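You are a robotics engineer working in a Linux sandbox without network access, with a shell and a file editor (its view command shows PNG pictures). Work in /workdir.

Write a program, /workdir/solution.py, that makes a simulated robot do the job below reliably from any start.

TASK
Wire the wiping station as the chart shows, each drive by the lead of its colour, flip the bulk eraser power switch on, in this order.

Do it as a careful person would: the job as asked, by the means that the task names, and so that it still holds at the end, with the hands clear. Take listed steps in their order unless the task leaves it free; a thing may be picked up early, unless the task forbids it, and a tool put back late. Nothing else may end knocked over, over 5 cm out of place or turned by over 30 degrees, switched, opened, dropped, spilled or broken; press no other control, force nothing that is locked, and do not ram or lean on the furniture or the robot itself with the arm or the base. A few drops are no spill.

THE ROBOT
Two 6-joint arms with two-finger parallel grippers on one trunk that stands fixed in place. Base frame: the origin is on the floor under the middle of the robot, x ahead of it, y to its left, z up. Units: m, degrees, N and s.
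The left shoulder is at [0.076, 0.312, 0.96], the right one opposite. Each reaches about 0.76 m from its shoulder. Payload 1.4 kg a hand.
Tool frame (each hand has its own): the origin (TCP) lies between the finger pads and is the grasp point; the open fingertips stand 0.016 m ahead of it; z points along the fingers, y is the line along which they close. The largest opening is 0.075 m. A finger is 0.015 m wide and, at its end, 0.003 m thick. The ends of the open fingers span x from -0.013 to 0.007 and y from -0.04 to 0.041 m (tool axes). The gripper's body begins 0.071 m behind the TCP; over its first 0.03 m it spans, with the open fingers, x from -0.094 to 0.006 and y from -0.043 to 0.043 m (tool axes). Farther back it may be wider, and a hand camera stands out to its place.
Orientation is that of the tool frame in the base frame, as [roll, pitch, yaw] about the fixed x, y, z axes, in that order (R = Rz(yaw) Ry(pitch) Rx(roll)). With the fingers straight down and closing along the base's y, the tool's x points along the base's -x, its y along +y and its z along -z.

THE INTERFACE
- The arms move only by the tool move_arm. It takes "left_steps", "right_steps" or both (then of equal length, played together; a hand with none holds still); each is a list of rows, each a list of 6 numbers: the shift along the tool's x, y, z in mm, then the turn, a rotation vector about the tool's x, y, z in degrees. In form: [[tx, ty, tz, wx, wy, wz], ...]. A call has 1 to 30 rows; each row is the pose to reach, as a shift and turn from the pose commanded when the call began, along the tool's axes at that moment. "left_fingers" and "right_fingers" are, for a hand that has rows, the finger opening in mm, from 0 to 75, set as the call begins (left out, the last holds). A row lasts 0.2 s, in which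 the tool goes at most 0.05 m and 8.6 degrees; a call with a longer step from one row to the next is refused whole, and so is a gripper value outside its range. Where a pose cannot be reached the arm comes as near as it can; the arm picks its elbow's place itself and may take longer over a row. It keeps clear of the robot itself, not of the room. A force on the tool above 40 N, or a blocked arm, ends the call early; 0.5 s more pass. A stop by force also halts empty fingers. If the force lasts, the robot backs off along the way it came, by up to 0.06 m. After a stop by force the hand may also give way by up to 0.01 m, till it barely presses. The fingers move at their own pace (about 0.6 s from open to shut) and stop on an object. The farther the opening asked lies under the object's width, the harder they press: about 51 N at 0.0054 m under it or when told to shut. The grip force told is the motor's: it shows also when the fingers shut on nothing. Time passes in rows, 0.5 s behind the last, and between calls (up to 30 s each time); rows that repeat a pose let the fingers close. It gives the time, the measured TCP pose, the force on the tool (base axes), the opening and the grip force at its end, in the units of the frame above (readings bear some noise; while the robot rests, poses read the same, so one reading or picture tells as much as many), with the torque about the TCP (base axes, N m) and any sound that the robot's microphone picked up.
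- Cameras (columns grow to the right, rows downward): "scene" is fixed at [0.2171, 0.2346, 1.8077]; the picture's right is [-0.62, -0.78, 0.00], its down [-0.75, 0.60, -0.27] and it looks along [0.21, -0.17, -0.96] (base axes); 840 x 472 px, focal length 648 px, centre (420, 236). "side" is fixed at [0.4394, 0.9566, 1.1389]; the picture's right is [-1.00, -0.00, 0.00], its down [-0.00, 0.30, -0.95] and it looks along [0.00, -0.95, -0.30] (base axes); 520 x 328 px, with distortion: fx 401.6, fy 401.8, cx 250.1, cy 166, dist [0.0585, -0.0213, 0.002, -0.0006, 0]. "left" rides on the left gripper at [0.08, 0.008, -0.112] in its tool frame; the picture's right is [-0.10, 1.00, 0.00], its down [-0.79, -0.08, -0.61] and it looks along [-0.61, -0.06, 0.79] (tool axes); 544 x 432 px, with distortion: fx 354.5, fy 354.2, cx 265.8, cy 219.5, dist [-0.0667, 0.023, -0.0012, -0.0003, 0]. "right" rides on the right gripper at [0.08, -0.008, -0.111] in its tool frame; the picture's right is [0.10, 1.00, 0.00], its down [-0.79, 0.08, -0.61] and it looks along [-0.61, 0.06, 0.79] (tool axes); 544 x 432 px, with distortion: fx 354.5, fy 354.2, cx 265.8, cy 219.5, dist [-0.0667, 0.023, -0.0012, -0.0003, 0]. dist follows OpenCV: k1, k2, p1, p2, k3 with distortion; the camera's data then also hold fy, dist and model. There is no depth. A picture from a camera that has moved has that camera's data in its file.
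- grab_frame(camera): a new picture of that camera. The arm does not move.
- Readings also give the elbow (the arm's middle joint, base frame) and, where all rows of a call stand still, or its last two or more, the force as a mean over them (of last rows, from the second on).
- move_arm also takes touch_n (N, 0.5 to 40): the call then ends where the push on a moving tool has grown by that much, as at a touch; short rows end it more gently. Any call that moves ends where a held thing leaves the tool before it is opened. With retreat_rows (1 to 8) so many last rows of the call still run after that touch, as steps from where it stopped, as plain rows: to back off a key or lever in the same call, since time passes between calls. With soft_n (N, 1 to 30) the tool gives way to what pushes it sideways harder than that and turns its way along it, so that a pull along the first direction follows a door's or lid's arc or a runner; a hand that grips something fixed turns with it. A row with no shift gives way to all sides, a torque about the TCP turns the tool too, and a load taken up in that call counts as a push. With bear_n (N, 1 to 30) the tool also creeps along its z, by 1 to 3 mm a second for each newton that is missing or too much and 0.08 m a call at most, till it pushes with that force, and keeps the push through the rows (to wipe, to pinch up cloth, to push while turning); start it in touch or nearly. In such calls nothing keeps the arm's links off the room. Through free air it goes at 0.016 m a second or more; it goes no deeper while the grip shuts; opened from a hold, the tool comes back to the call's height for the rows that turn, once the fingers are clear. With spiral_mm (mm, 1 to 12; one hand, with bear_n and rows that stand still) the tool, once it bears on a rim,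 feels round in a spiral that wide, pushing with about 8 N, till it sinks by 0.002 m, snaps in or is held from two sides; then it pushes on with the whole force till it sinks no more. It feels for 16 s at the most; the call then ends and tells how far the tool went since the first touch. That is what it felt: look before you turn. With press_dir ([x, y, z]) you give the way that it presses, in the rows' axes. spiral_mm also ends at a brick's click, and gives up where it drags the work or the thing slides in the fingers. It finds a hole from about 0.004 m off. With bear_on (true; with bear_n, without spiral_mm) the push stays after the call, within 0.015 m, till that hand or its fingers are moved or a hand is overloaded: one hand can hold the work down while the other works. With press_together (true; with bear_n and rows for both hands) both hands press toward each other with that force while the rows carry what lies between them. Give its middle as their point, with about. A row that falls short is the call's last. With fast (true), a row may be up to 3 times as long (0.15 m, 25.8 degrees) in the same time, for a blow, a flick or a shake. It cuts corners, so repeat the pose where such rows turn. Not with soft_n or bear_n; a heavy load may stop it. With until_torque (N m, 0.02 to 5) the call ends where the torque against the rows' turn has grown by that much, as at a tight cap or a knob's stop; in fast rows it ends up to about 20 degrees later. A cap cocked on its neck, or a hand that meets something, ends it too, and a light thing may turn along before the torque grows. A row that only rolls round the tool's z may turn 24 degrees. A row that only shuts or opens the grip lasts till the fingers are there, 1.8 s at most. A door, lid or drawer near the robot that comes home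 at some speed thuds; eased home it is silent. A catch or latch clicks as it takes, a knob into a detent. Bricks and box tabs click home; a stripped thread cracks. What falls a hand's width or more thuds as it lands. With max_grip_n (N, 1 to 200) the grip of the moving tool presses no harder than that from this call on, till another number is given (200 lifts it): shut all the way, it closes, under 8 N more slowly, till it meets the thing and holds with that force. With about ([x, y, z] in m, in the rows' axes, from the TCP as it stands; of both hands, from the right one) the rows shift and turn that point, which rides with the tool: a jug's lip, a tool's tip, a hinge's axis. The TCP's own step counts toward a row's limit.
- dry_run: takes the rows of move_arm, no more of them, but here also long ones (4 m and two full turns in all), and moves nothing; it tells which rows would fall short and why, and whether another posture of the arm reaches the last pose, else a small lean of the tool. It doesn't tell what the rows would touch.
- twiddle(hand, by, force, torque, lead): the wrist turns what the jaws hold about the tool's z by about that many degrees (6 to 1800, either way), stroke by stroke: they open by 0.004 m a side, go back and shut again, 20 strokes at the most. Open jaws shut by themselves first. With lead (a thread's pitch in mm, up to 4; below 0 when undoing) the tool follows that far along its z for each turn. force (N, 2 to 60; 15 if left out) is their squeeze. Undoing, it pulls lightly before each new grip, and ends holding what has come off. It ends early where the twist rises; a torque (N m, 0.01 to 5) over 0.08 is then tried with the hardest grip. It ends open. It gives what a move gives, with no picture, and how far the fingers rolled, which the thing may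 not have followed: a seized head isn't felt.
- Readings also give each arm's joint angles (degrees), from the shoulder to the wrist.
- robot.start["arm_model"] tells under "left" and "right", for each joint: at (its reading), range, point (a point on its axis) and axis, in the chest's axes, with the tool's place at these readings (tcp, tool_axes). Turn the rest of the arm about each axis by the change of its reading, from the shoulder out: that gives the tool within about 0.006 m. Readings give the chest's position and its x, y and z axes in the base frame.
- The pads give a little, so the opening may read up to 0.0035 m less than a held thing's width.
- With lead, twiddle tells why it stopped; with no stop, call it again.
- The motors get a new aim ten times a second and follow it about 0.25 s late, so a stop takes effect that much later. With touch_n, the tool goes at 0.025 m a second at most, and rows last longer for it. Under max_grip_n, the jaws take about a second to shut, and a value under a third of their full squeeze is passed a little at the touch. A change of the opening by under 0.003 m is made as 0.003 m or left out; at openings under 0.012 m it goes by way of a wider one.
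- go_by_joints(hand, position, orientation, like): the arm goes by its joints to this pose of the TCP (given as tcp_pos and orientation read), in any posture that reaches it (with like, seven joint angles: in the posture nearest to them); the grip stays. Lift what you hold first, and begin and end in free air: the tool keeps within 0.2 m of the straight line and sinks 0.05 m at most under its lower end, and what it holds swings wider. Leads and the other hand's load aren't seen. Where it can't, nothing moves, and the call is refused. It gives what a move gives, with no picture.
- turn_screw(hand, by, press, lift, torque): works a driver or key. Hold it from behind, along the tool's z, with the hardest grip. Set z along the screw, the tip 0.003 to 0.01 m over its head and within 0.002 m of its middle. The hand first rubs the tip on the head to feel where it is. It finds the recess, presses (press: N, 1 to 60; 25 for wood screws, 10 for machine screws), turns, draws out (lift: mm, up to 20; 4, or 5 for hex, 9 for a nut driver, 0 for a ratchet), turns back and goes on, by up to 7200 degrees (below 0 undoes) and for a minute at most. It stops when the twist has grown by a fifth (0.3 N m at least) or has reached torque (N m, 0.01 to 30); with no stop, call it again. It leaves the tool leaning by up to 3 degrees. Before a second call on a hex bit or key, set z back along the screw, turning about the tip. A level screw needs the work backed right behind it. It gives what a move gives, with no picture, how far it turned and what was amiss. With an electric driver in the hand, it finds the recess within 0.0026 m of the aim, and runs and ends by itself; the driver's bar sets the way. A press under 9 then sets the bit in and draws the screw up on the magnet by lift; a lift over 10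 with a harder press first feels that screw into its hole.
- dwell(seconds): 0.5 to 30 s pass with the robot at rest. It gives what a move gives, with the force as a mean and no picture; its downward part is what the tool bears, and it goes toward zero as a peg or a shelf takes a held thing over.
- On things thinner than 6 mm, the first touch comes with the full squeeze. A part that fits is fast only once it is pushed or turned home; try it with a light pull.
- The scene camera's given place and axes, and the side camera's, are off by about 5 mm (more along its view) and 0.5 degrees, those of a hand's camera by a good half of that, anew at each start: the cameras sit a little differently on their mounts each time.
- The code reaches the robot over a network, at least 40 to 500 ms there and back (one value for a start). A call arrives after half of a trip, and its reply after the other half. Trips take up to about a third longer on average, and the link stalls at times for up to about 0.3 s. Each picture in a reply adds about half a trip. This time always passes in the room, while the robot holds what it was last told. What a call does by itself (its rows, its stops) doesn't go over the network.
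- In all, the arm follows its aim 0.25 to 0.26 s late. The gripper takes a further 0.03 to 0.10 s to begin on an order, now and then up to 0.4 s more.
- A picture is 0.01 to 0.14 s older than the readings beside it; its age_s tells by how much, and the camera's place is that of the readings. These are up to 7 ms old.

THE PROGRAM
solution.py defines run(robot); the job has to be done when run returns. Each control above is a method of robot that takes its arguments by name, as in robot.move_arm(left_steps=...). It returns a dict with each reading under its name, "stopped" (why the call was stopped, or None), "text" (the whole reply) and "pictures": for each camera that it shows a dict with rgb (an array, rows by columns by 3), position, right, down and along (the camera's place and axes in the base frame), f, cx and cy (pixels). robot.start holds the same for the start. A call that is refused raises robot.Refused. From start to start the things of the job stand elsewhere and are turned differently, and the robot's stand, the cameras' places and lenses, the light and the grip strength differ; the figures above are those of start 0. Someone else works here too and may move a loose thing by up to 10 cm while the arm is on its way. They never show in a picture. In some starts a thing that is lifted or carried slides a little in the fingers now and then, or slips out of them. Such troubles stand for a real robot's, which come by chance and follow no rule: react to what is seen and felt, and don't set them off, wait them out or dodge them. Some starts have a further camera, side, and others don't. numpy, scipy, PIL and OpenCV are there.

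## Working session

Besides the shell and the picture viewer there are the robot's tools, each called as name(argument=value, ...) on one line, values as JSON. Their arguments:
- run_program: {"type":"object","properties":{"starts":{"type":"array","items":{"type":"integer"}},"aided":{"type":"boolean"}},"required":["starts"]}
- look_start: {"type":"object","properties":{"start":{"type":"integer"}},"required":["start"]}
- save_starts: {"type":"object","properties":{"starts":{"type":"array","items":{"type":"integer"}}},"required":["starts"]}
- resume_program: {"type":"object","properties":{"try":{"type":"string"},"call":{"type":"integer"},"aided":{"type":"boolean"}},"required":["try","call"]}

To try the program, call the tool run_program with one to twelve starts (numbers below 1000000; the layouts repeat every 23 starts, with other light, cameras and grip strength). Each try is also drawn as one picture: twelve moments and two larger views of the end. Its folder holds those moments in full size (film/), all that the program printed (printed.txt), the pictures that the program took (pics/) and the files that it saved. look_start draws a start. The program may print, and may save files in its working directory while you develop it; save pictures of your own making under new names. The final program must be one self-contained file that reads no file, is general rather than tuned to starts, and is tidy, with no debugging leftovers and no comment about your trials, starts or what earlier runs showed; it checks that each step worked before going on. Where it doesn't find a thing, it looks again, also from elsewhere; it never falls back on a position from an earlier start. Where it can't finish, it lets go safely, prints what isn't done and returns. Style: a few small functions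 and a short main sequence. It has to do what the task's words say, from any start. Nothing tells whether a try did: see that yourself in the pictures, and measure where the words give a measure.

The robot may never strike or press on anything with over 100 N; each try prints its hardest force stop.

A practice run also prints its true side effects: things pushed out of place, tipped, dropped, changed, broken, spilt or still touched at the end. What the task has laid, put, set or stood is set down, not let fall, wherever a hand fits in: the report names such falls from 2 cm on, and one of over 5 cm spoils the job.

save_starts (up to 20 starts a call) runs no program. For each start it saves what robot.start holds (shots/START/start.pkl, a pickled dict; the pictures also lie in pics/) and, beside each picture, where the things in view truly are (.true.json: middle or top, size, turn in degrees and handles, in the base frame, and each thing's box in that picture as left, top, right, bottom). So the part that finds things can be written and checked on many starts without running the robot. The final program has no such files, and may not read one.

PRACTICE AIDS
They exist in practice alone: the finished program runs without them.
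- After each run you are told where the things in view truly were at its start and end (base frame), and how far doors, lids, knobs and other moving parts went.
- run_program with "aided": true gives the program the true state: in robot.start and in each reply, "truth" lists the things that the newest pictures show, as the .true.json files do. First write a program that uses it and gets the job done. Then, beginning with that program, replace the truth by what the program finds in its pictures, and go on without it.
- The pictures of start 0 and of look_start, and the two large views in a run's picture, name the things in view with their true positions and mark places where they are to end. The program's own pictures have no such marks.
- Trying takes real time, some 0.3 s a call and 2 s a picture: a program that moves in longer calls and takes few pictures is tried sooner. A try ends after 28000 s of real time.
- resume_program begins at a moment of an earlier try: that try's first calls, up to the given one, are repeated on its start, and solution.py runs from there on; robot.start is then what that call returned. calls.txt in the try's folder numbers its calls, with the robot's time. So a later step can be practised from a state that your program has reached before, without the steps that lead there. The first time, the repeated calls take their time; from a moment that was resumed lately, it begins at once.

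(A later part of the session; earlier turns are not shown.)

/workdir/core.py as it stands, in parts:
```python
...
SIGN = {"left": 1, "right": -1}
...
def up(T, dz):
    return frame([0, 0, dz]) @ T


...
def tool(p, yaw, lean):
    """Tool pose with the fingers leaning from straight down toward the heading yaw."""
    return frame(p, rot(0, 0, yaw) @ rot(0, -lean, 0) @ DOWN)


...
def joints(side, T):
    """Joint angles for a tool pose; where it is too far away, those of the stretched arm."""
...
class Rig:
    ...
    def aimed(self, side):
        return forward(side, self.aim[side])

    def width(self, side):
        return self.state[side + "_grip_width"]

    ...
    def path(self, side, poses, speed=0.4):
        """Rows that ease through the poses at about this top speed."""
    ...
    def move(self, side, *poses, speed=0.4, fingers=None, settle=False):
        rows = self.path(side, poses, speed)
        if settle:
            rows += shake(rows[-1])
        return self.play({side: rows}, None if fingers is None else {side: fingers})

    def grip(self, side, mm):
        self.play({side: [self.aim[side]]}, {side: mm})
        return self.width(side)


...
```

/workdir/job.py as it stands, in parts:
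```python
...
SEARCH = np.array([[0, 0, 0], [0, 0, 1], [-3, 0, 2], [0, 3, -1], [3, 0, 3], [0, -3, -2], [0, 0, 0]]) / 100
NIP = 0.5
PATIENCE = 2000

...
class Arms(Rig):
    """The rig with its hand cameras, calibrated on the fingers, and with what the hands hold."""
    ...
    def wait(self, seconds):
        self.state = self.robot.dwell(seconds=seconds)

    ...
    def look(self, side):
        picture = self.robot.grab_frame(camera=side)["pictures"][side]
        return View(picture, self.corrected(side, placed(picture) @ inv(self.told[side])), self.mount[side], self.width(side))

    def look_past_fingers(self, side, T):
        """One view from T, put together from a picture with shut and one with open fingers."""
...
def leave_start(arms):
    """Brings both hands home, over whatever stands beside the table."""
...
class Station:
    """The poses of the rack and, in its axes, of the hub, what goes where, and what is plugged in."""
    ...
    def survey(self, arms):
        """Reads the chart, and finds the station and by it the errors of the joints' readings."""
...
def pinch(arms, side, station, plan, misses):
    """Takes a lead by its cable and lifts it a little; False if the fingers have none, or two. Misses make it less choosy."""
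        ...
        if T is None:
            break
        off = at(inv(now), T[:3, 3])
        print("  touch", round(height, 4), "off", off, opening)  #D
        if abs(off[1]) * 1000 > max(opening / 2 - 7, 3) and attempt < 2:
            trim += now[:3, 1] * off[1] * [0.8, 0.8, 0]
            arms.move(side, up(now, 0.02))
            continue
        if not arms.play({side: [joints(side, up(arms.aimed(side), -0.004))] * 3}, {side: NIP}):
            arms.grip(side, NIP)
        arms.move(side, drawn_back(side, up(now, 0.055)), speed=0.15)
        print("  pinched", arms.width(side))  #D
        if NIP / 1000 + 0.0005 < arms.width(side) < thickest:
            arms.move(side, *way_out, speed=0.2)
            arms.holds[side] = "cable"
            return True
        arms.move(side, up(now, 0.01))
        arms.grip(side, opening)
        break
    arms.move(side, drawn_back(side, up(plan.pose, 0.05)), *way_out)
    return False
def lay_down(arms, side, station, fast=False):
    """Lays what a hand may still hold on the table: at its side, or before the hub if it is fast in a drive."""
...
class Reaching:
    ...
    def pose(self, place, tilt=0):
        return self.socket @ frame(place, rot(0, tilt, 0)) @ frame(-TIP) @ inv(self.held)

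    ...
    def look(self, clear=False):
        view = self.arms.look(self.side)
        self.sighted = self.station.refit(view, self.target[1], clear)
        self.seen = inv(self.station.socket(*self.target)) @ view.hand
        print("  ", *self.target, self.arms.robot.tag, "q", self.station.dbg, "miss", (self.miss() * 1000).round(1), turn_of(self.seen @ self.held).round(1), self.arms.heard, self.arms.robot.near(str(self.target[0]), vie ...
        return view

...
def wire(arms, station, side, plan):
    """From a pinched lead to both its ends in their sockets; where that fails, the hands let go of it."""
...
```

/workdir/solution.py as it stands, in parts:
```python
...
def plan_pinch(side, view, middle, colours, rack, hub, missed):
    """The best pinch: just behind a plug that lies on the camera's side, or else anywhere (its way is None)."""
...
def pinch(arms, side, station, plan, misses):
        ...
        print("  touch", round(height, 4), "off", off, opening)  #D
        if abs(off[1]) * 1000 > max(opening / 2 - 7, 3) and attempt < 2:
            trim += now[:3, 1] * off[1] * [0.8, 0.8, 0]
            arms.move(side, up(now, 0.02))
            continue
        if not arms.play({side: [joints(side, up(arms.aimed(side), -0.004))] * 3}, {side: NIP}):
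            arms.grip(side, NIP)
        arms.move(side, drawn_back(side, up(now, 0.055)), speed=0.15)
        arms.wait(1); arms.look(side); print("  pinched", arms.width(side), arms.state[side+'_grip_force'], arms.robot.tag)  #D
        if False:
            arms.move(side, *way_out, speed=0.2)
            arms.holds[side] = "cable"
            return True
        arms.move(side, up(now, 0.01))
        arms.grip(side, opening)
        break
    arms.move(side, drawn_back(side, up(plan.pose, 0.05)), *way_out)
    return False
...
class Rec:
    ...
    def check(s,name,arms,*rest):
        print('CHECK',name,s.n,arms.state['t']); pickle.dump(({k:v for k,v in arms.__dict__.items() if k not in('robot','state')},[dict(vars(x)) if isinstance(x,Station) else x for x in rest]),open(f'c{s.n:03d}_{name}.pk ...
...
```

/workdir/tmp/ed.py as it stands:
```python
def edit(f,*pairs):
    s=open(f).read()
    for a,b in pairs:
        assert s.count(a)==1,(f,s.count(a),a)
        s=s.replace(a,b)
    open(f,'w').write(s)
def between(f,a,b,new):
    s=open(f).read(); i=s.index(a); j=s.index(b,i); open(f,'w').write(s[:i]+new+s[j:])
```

View /workdir/tmp/a.png

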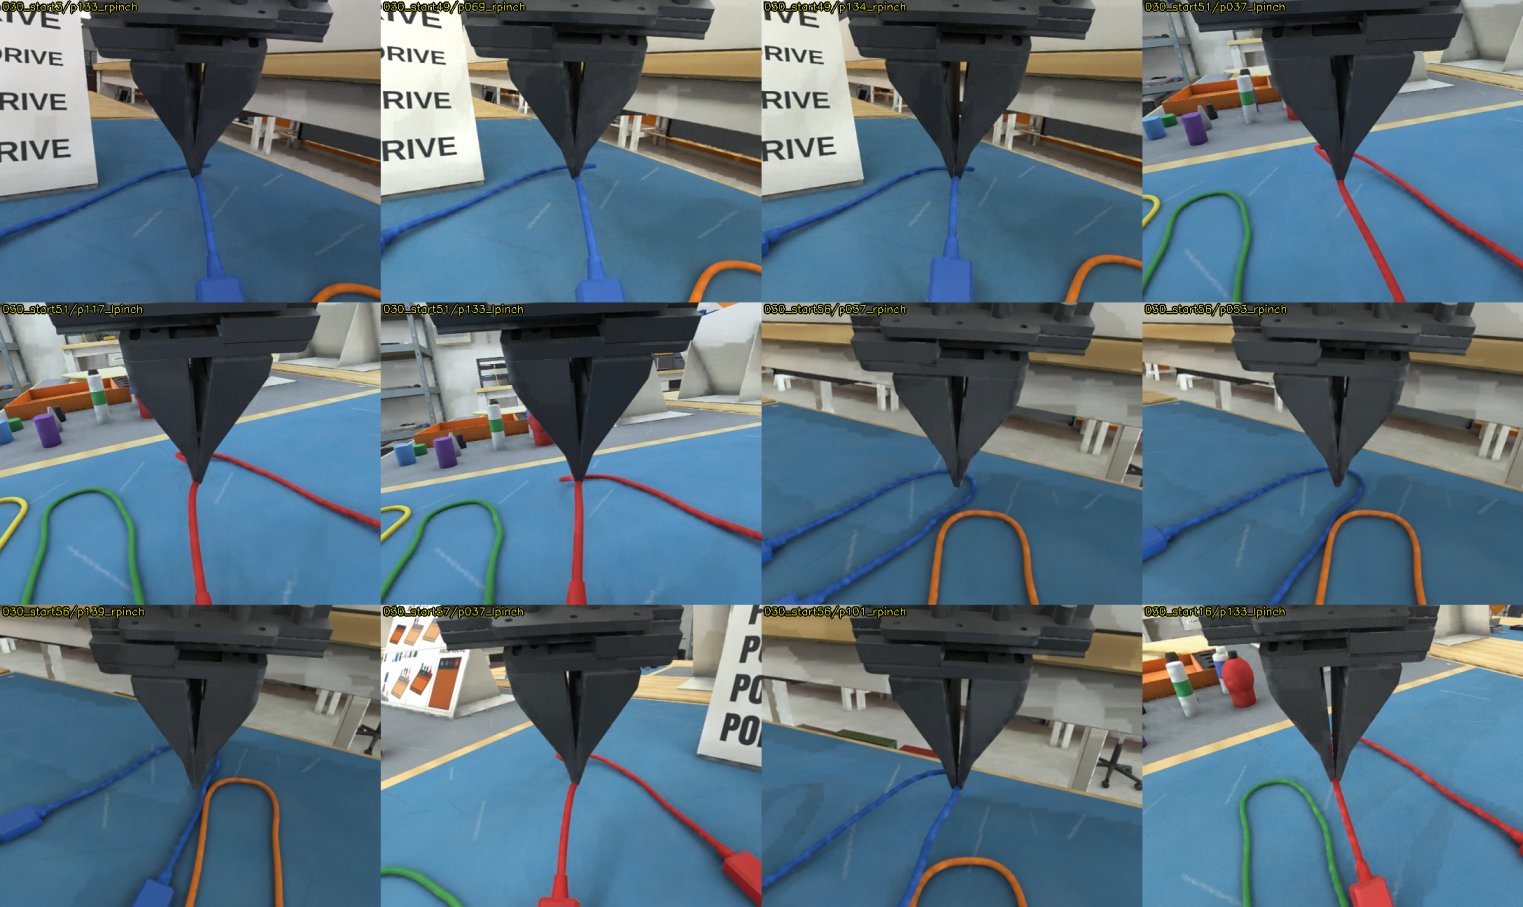

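```bash
cd /workdir && cat core.py; cat devx.py; cat assemble.py
```

```text
from contextlib import suppress
import numpy as np
import cv2
from scipy.spatial.transform import Rotation

SIDES = ("left", "right")
SIGN = {"left": 1, "right": -1}
OTHER = {"left": "right", "right": "left"}
TABLE = 0.74


def rot(*degrees):
    return Rotation.from_rotvec(np.ravel(degrees), degrees=True).as_matrix()


def turn_of(R):
    return Rotation.from_matrix(R[:3, :3]).as_rotvec(degrees=True)


def frame(p=(0, 0, 0), R=np.eye(3)):
    T = np.eye(4)
    T[:3, :3], T[:3, 3] = R, p
    return T


def at(T, points):
    return np.asarray(points) @ T[:3, :3].T + T[:3, 3]


def up(T, dz):
    return frame([0, 0, dz]) @ T


inv = np.linalg.inv
norm = np.linalg.norm
DOWN = np.diag([-1.0, 1, -1])


def tool(p, yaw, lean):
    """Tool pose with the fingers leaning from straight down toward the heading yaw."""
    return frame(p, rot(0, 0, yaw) @ rot(0, -lean, 0) @ DOWN)


WRIST = np.array([-0.044, 0, -0.1663])
UPPER, FORE, NECK = 0.264, np.array([0.245, 0, 0.06]), 0.074
BEND = np.degrees(np.arctan2(FORE[2], FORE[0]))
LOW = np.array([-140, -88, BEND, -88, -88, -118])
HIGH = np.array([140, 118, 175, 88, 88, 118])
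STIFFNESS = np.array([80, 80, 80, 10, 10, 10])
FRICTION = np.array([0.35, 0.7, 1.0, 1.55, 1.2, 1.35])
STICTION = np.array([0.45, 1.1, -1.0, 1.1, 0.9, 1.2])


def base(side):
    return np.array([0.06, 0.3 * SIGN[side], 0.96])


def forward(side, q):
    fore, neck = q[1] + q[2] - 90, q[1] + q[2] + q[3] - 180
    wrist = [0.02, 0, 0] + rot(0, q[1], 0)[:, 2] * UPPER + rot(0, fore, 0) @ FORE - rot(0, neck, 0)[:, 2] * NECK
    R = Rotation.from_euler("ZYX", [q[0], neck, q[4]], degrees=True).as_matrix() @ rot(0, 0, q[5]) @ DOWN
    return frame(base(side) + rot(0, 0, q[0]) @ wrist - R @ WRIST, R)


def joints(side, T):
    """Joint angles for a tool pose; where it is too far away, those of the stretched arm."""
    wrist = at(T, WRIST) - base(side)
    pan = np.degrees(np.arctan2(wrist[1], wrist[0]))
    neck, roll, spin = Rotation.from_matrix(rot(0, 0, -pan) @ T[:3, :3] @ DOWN).as_euler("YXZ")
    out, high = np.hypot(*wrist[:2]) - 0.02 + NECK * np.sin(neck), wrist[2] + NECK * np.cos(neck)
    fore = norm(FORE)
    cos = np.clip((out ** 2 + high ** 2 - UPPER ** 2 - fore ** 2) / (2 * UPPER * fore), -1, 0.997)
    elbow = np.arccos(cos)
    lift = np.arctan2(out, high) - np.arctan2(fore * np.sin(elbow), UPPER + fore * cos)
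    return np.r_[pan, np.degrees([lift, elbow, neck - lift - elbow, roll, spin]) + [0, BEND, 180 - BEND, 0, 0]]


def slack(side, T):
    """Degrees left to the nearest joint limit."""
    q = joints(side, T)
    return np.minimum(q - LOW, HIGH - q).min()


def pushing(side, T, point, force):
    """Joint aims with which the soft arm stays at T and exerts force at a point of the tool."""
    q = joints(side, T)
    lever = [(at(forward(side, q + 0.01 * e), point) - at(forward(side, q), point)) / np.radians(0.01) for e in np.eye(6)]
    return q + np.degrees(np.array(lever) @ force / STIFFNESS)


def read_pose(state, side):
    return frame(state[side + "_tcp_pos"], Rotation.from_euler("xyz", state[side + "_orientation"], degrees=True).as_matrix())


class Rig:
    """The robot, with how far its joints lie off their readings, and the joint angles that each arm was last told."""

    def __init__(self, robot):
        self.robot, self.state, self.aim, self.heard = robot, robot.start, {}, ""
        self.offset = {side: np.zeros(6) for side in SIDES}
        for side in SIDES:
            self.anchor(side)

    def correct(self, offsets):
        self.aim = {side: self.aim[side] - self.offset[side] + offsets[side] for side in SIDES}
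        self.offset = offsets

    def corrected(self, side, T):
        return forward(side, joints(side, T) + self.offset[side])

    def pose(self, side):
        return self.corrected(side, read_pose(self.state, side))

    def aimed(self, side):
        return forward(side, self.aim[side])

    def width(self, side):
        return self.state[side + "_grip_width"]

    def anchor(self, side):
        """Tells the arm to be where it is, so that its aim is known."""
        self.aim[side] = joints(side, self.pose(side))
        with suppress(self.robot.Refused):
            self.state = self.robot.go_by_joints(hand=side, position=self.state[side + "_tcp_pos"],
                                                 orientation=self.state[side + "_orientation"])

    def steps(self, side, rows):
        """The arm's own form of rows of joint angles, of which the last becomes its aim."""
        told = np.clip(np.array(rows) - self.offset[side], LOW + [1, 1, 3, 1, 1, 1], HIGH - 1)
        begin, self.aim[side] = forward(side, self.aim[side] - self.offset[side]), told[-1] + self.offset[side]
        return [np.r_[S[:3, 3] * 1000, turn_of(S)].tolist() for S in (inv(begin) @ forward(side, q) for q in told)]

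    def play(self, paths, fingers=None):
        """Runs rows of joint angles for one or both arms; False if the robot stopped early."""
        count = max(map(len, paths.values()))
        for first in range(0, count, 30):
            call = {side + "_fingers": mm for side, mm in (fingers or {}).items() if first == 0}
            for side, path in paths.items():
                call[side + "_steps"] = self.steps(side, (list(path) + [path[-1]] * count)[first:min(first + 30, count)])
            try:
                self.state = self.robot.move_arm(fast=True, **call)
            except self.robot.Refused:
                self.state = dict(self.state, stopped="refused", heard=None)
            self.heard += str(self.state.get("heard") or "")
            if self.state["stopped"] or "out of reach" in self.state["text"]:
                for side in paths:
                    self.anchor(side)
                return False
        return True

    def path(self, side, poses, speed=0.4):
        """Rows that ease through the poses at about this top speed."""
        knots = np.array([self.aim[side]] + [joints(side, T) for T in poses])
        fine = np.concatenate([np.linspace(a, b, 12, endpoint=False) for a, b in zip(knots, knots[1:])] + [knots[-1:]])
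        places = [forward(side, q) for q in fine]
        steps = [max(norm(a[:3, 3] - b[:3, 3]), norm(turn_of(inv(a) @ b)) * 0.0055, 1e-6)
                 for a, b in zip(places, places[1:])]
        way = np.r_[0, np.cumsum(steps)]
        count = int(np.ceil(way[-1] / (0.2 * speed) * 1.3))
        t = np.arange(1, count + 1) / count
        done = (t - 0.3 * np.sin(2 * np.pi * t) / (2 * np.pi)) * way[-1]
        return list(np.array([np.interp(done, way, q) for q in fine.T]).T)

    def move(self, side, *poses, speed=0.4, fingers=None, settle=False):
        rows = self.path(side, poses, speed)
        if settle:
            rows += shake(rows[-1])
        return self.play({side: rows}, None if fingers is None else {side: fingers})

    def grip(self, side, mm):
        self.play({side: [self.aim[side]]}, {side: mm})
        return self.width(side)


def shake(q):
    """A dying shake about q, which frees the joints from their stiction."""
    return [q + a * STICTION for a in (1.4, 1.4, -1.2, -1.2, 1.0, 1.0, -0.8, -0.8, 0.6, 0.6, 0)]
import sys, os, pickle, time
np.set_printoptions(precision=4, suppress=True, linewidth=170)
CAP=1400; FORCE={}
class Stop(BaseException): pass
class Rec:
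    """wraps the robot: records replies, logs calls"""
    def __init__(s,robot,verbose=True):
        s.r=robot; s.start=robot.start; s.Refused=robot.Refused; s.last=robot.start; s.n=0; s.t0=time.time(); s.verbose=verbose; s.tag=''; s.truth=[]; s.force_hang={}
        s.f=open('rec.pkl','wb'); pickle.dump(('start',{},robot.start),s.f)
        n=os.getcwd().split('start')[-1]; s.first=1-2*(int(n)%2) if n.isdigit() else 1
        if n.isdigit(): s.force_hang=dict(FORCE.get(int(n),{}))
    def __getattr__(s,name):
        def call(**k):
            f,names=sys._getframe(1),[]
            while f: names.append(f.f_code.co_name); f=f.f_back
            where=[n for n in names if n not in('look','look_past_fingers','approach','play','move','grip','together','wait','anchor')][0]
            if s.last['t']>CAP and not os.environ.get('FAKE'): raise Stop
            try: r=getattr(s.r,name)(**k)
            except s.Refused as e: print('REFUSED',name,where,str(e)[:200]); raise
            s.n+=1
            pickle.dump((name,k,{a:b for a,b in r.items() if a!='pictures'}),s.f); s.f.flush()
            if 'left_tcp_pos' in r:
                s.last=r
                hs=[h for h in ('left','right') if h+'_steps' in k or k.get('hand')==h]
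                if s.verbose: print(f"  #{s.n} {name[:4]} t={r['t']} ({time.time()-s.t0:.0f}s)",*[f"{h[0]}:{r[h+'_tcp_pos']} w={r[h+'_grip_width']} F={r[h+'_ft_force']}" for h in hs],where,r['stopped'] or '',r.get('heard') or '')
                if r['stopped'] or r.get('heard') not in(None,'','snap','click'): print('EVENT',s.n,where,r['stopped'],r.get('heard'))
            if name=='grab_frame':
                tr=r.get('truth') or []; s.truth=tr['things'] if isinstance(tr,dict) else tr
                s.tag=f"{s.n:03d}_{k['camera'][0]}{where}"+('' if 'look_past_fingers' not in names else 'A' if s.last[k['camera']+'_grip_width']<.03 else 'B')
                pics={c:dict(p,rgb=cv2.imencode('.jpg',p['rgb'],[cv2.IMWRITE_JPEG_QUALITY,97,cv2.IMWRITE_JPEG_SAMPLING_FACTOR,cv2.IMWRITE_JPEG_SAMPLING_FACTOR_444])[1]) for c,p in r['pictures'].items()}
                pickle.dump(dict(r,pictures=pics,last={a:b for a,b in s.last.items() if a!='pictures'},tag=s.tag),open(f"p{s.tag}.pkl",'wb'))
            return r
        return call
    def near(s,col,T):
        P=[t for t in s.truth if t['name']==col+' drive plug']
        if not P: return ''
        t=min(P,key=lambda t:np.linalg.norm(t['centre']-T[:3,3])); return f"TRUE {t['centre']} y{(t['yaw']-90+90)%180-90:.0f} t{t['tilt']}"
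    def check(s,name,arms,*rest):
        print('CHECK',name,s.n,arms.state['t']); pickle.dump(({k:v for k,v in arms.__dict__.items() if k not in('robot','state')},[dict(vars(x)) if isinstance(x,Station) else x for x in rest]),open(f'c{s.n:03d}_{name}.pkl','wb'))
def restore(rb,f):
    d,rest=pickle.load(open(f,'rb')); a=Arms.__new__(Arms); a.__dict__.update(d); a.robot=rb; a.state=rb.start
    st=Station(); st.__dict__.update(rest[0]); return (a,st,*rest[1:])
job_run=run
def run(robot):
    if not os.environ.get('FAKE'): sys.stdout=open('log.txt','w',buffering=1)
    try: job_run(Rec(robot,not os.environ.get('FAKE')))
    except Stop: print('CAPPED')
"""assemble.py dbg|clean [extra.py] -> solution.py"""
import sys,re
HEAD='"""Wires the wiping station as its chart shows, then flips the eraser\'s power switch on."""\n'
mode=sys.argv[1]; head=[]; body=[]
for m in ('core','vis','station','leads','plug','chart','job'):
    L=[]
    for l in open(m+'.py').read().split('\n'):
        if re.match(r'from (core|vis|station|leads|plug|chart) import',l): continue
        if re.match(r'(from|import) ',l): head.append(l); continue
        if l.endswith('#D') and mode=='clean': continue
        L.append(l)
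    body.append('\n'.join(L).strip('\n'))
std=sorted(l for l in set(head) if re.search('collections|contextlib|copy|itertools',l)); third=sorted(set(head)-set(std),key=lambda l:(l[0]=='f',l))
out=HEAD+'\n'.join(std)+'\n\n'+'\n'.join(third)+'\n\n'+'\n\n\n'.join(body)+'\n'
if mode!='clean': out+='\n'+open('devx.py').read()
for f in sys.argv[2:]: out+='\n'+open(f).read()
open('solution.py','w').write(out); print(len(out.split('\n')),'lines')
```

```bash
cd /workdir
python3 - <<'E'
import sys; sys.path.insert(0,'tmp')
from ed import edit
edit('core.py',('''    def play(self, paths, fingers=None):
        """Runs rows of joint angles for one or both arms; False if the robot stopped early."""
        count = max(map(len, paths.values()))
        for first in range(0, count, 30):
            call = {side + "_fingers": mm for side, mm in (fingers or {}).items() if first == 0}
''','''    def play(self, paths, fingers=None, squeeze=200):
        """Runs rows of joint angles for one or both arms; False if the robot stopped early."""
        count = max(map(len, paths.values()))
        for first in range(0, count, 30):
            call = {side + "_fingers": mm for side, mm in (fingers or {}).items() if first == 0}
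            if call:
                call["max_grip_n"] = squeeze
'''),('''    def grip(self, side, mm):
        self.play({side: [self.aim[side]]}, {side: mm})''','''    def grip(self, side, mm, squeeze=200):
        self.play({side: [self.aim[side]]}, {side: mm}, squeeze)'''))
edit('job.py',('NIP = 0.5\n','NIP = 15\n'),('''    def play(self, paths, fingers=None):
        for side in fingers or {}:
            self.holds.pop(side, None)
        done = super().play(paths, fingers)''','''    def play(self, paths, fingers=None, squeeze=200):
        for side in fingers or {}:
            self.holds.pop(side, None)
        done = super().play(paths, fingers, squeeze)'''),
('''        if not arms.play({side: [joints(side, up(arms.aimed(side), -0.004))] * 3}, {side: NIP}):
            arms.grip(side, NIP)
''','''        if not arms.play({side: [joints(side, up(arms.aimed(side), -0.004))] * 7}, {side: 0}, NIP):
            arms.grip(side, 0, NIP)
'''),
('if NIP / 1000 + 0.0005 < arms.width(side) < thickest:','if 0.001 < arms.width(side) < thickest:'))
E
cat tmp/fake.py | head -80
cat > tmp/x31.py <<'E'
CAP=340
N=int(os.getcwd().split('start')[-1]) if not os.environ.get('FAKE') else int(os.environ.get('N',48))
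LEANS=None; KEEP=False
product0=product
def product(*a,**k):
    if LEANS and len(a)==3 and a[-1]==(0,180): return product0(a[0],LEANS,(0,))
    return product0(*a,**k)
def pinch_test(arms,station,side,colour,near):
    global NIP,LEANS,KEEP
    s=SIGN[side]; x,y=.49,.35
    play=arms.play
    def hooked(paths,fingers=None,squeeze=200):
        caller=sys._getframe(1).f_code.co_name
        r=play(paths,fingers,squeeze)
        if caller=='pinch': print('POST',arms.width(side),arms.state[side+'_grip_force'])
        return r
    arms.play=hooked
    for k in range(8):
        KEEP=k==7
        NIP=15 if KEEP else (6,15,28)[(k+N)%3]; LEANS=(0,) if k==3 else (40,) if k in (2,5) and N%2 else (30,)
        view = arms.look_past_fingers(side, tool([x, 0.04 + y * s, 0.93], -90 * s, -8))
        middle = [x + 0.03, 0.04 + (y - 0.12) * s, station.table + 0.003]
        plan = plan_pinch(side, view, middle, [near if k==3 else colour], station.rack, station.rack @ station.hub, [])
        if not plan: LEANS=(40,); plan = plan_pinch(side, view, middle, [colour], station.rack, station.rack @ station.hub, [])
        if not plan: print('no plan'); continue
        print('VAR',NIP); print("plan", side, plan.colour, plan.pose[:3, 3], plan.way, round(plan.room, 3), np.round(plan_pinch.dbg[:3], 1))
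        if pinch(arms, side, station, plan, 8):
            if plan.way: wire(arms,station,side,plan)
            else: lay_down(arms,side,station)
            return
        arms.move(side, tool([0.45, 0.04 + y * s, 0.93], 0, 0))
def job_run(robot):
    arms, station = Arms(robot), Station()
    leave_start(arms); station.survey(arms); robot.check("cal", arms, station)
    if N in (48,52,51,22,57,16,12,5): return pinch_test(arms,station,'left','red','yellow')
    return pinch_test(arms,station,'right','blue','white')
E
python3 assemble.py dbg tmp/x31.py
python3 - <<'E'
import sys; sys.path.insert(0,'tmp')
from ed import edit
edit('solution.py',('''        print("  pinched", arms.width(side))  #D
        if 0.001 < arms.width(side) < thickest:''','''        arms.wait(1); arms.look(side); print("  pinched", arms.width(side), arms.state[side+'_grip_force'], arms.robot.tag)  #D
        if KEEP and 0.001 < arms.width(side) < thickest:'''))
E
timeout 500 python3 tmp/fake.py 4 0.005 1 2>&1 | tail -30
```

```text
"""kinematic dry run of solution.py with canned pictures and stubbed close-up vision: fake.py src slip_rate seed"""
import sys,os,pickle,glob,traceback; sys.path.insert(0,'/workdir'); os.environ['FAKE']='1'
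import solution as M
from solution import *
SRC=sys.argv[1] if len(sys.argv)>1 else '4'; RATE=float(sys.argv[2]) if len(sys.argv)>2 else 0; dice=np.random.default_rng(int(sys.argv[3]) if len(sys.argv)>3 else 1)
class Fake:
    class Refused(Exception): pass
    def __init__(s):
        s.start=pickle.load(open(f'/workdir/runs/019_start{SRC}/rec.pkl','rb'))[2]; s.t=0; s.w={k:.075 for k in SIDES}; s.heard=None; s.k=0; s.calls=s.pics=0
        s.T={k:frame(s.start[k+'_tcp_pos'],Rotation.from_euler('xyz',s.start[k+'_orientation'],degrees=True).as_matrix()) for k in SIDES}
        s.mount={k:inv(s.T[k])@M.placed(s.start['pictures'][k]) for k in SIDES}
    def read(s):
        r=dict(t=round(s.t,1),stopped=None,text='',heard=s.heard); s.heard=None; s.calls+=1
        for k in SIDES:
            T=s.T[k].copy(); T[2,3]+=max(.74-at(T,[0,0,.016])[2],0)
            r.update({k+'_tcp_pos':T[:3,3].round(4).tolist(),k+'_orientation':Rotation.from_matrix(T[:3,:3]).as_euler('xyz',degrees=True).tolist(),k+'_grip_width':s.w[k],k+'_ft_force':[0,0,0],k+'_grip_force':0})
        return r
    def go_by_joints(s,**k): s.t+=.7; return s.read()
    def dwell(s,seconds): s.t+=seconds; return s.read()
    def move_arm(s,fast=True,**kw):
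        where=' < '.join(f.name+':'+str(f.lineno) for f in traceback.extract_stack()[::-1] if f.name not in('move_arm','call','play','move','grip','together','<module>'))[:70]
        for k in SIDES:
            if k+'_steps' in kw:
                rows=np.array(kw[k+'_steps']); assert 1<=len(rows)<=30 and np.isfinite(rows).all(),where
                P=[s.T[k]]+[s.T[k]@frame(r[:3]/1000,rot(r[3:])) for r in rows]
                big=max(norm(turn_of(inv(a)@b)) for a,b in zip(P,P[1:]))
                assert all(norm(a[:3,3]-b[:3,3])<.15 for a,b in zip(P,P[1:])) and big<25.8,where
                if big>22: print('BIG TURN',k,round(big,1),where)
                m=min(slack(k,T) for T in P)
                if m<5: print('LOW SLACK',k,round(m,1),where)
                s.T[k]=P[-1]
                if 'seat' in where and dice.random()>8*RATE: s.heard='snap'
            if k+'_fingers' in kw: s.w[k]=kw[k+'_fingers']/1000*(kw[k+'_fingers']>2) or (.002 if s.T[k][2,3]<.77 and 'pinch' in where else .016 if where.startswith(('close_on','unplug','tilt_lever')) and dice.random()>8*RATE else 0)
            if s.w[k] in(.016,.002) and dice.random()<RATE: s.w[k]=0
        s.t+=.6+.2*len(rows); return s.read()
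    def grab_frame(s,camera):
        s.pics+=1; s.t+=.3
        if camera=='scene': return dict(pictures={})
        f=[f.name for f in traceback.extract_stack()]; tag='survey' if 'survey' in f or 'switch_on' in f else 'over'
        if tag=='survey' and s.T[camera][2,3]>1.03: tag='chart'
        d=SRC if tag!='over' else {'left':'4','right':'5'}[camera]
        g=sorted(glob.glob(f'/workdir/runs/019_start{d}/p*_{camera[0]}{tag}{"A" if s.w[camera]<.03 else "B"}.pkl')) or glob.glob(f'/workdir/runs/019_start4/p*_{camera[0]}{tag}B.pkl')
        p=dict(pickle.load(open(g[0],'rb'))['pictures'][camera])
        if not('look_past_fingers' in f):
            C=s.T[camera]@s.mount[camera]; p.update(position=C[:3,3],right=C[:3,0],down=C[:3,1],along=C[:3,2])
        return dict(pictures={camera:p})
def find_plug(view,colour,guess,far,tilt):
    if far>.03 and np.allclose(guess[:3,:3],np.eye(3)): return frame(guess[:3,3]+dice.normal(0,.01,3),rot(dice.normal(0,12,3)*[1,1,0])@rot(0,0,dice.uniform(0,180))),2*(dice.random()>10*RATE)
    return guess.copy(),2
find_plug.dbg=(1,1); M.find_plug=find_plug; M.cross_plug=lambda v,p,c:(p[-1].copy(),0.001); M.find_held=lambda v:M.HELD@frame(M.SNUG+dice.normal(0,.0015,3)*[1,0,1]); M.aim_pinch=lambda v,p,astray=0:p.pose
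_fit=M.fit; LAST=[]
def fit(views,parts,pose,spread,reaches=(12,5,3)):
    if reaches[0]==60: LAST.append(pose); return pose,1
    return _fit(views,parts,pose,spread,reaches)
M.fit=fit; M.calibrate=lambda s:({k:np.zeros(6) for k in SIDES},LAST[-1],1)
M.Station.refit=lambda *a:True; M.Station.dbg=0
M.Reaching.miss=lambda p:np.array([.004,0,-.0045 if getattr(p,'dragged',0) else 0]); _db=M.Plugging.draw_back
def db(p): _db(p); p.dragged=1
M.Plugging.draw_back=db
if os.path.exists('/workdir/tmp/fake_extra.py'): exec(open('/workdir/tmp/fake_extra.py').read())
os.makedirs('/tmp/fake_start'+SRC,exist_ok=True); os.chdir('/tmp/fake_start'+SRC)
f=Fake(); M.run(f); print('t',f.t,'calls',f.calls,'pics',f.pics)
os.system('rm -rf /tmp/fake_start'+SRC)
1424 lines
  hang [0.4023 0.025  0.8838] 84 17 [1 1] 189_rspot 
  hang [0.3977 0.0202 0.8639] -35 6 [1 1] 191_rspot 
  cross [0.3977 0.0202 0.8639] -35 [ 5. -3. -0.] 1.0
  present [  0.   0. -45.] [-0.0027  0.0098  0.0111]
LOW SLACK left 4.4 hooked:1401 < present:955 < spot:978 < catch:1036 < hand_over:1073 < w
  hang [0.392  0.0219 0.8925] -31 11 [1 1] 195_rspot 
  hang [0.4028 0.0319 0.8687] 31 18 [1 1] 197_rspot 
  cross [0.4028 0.0319 0.8687] 31 [-7. 16. -1.] 1.0
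CAUGHT 0 [ 1.3  0.  -0.1] 200_rclose_on [-0.  0. -0.] 
COMB right
  hang [0.4017 0.0422 0.8788] 45 21 [1 1] 214_rspot 
  hang [0.3931 0.0385 0.8753] 82 9 [1 1] 216_rspot 
  cross [0.3931 0.0385 0.8753] 82 [-8. -1.  0.] 1.0
CAUGHT 0 [-3.7  0.   3.8] 219_rclose_on [-0. -0. -0.] 
  hang [0.3866 0.0249 0.8715] 137 8 [1 1] 224_rspot 
  hang [0.3855 0.0301 0.8638] 89 22 [1 1] 226_rspot 
  cross [0.3855 0.0301 0.8638] 89 [17. 13.  2.] 1.0
CAUGHT 0 [ 0.6  0.  -1.7] 229_rclose_on [-0. -0. -0.] 
COMB right
  hang [0.3736 0.03   0.884 ] -11 8 [1 1] 243_rspot 
  hang [0.3971 0.0241 0.8737] 3 2 [1 1] 245_rspot 
  cross [0.3971 0.0241 0.8737] 3 [-1.  1. -0.] 1.0
  present [ 0.  0. 50.] [-0.0021  0.0059  0.0013]
LOW SLACK left 4.4 hooked:1401 < present:955 < spot:978 < catch:1036 < hand_over:1073 < w
  hang [0.3833 0.0364 0.8982] 0 6 [1 1] 249_rspot 
  hang [0.3836 0.0222 0.8859] 81 19 [1 1] 251_rspot 
  cross [0.3836 0.0222 0.8859] 81 [-1. 19. -0.] 1.0
CAUGHT 0 [-2.4  0.   0.3] 254_rclose_on [-0. -0. -0.] 
LAY DOWN left
t 354.30000000000064 calls 194 pics 67
```

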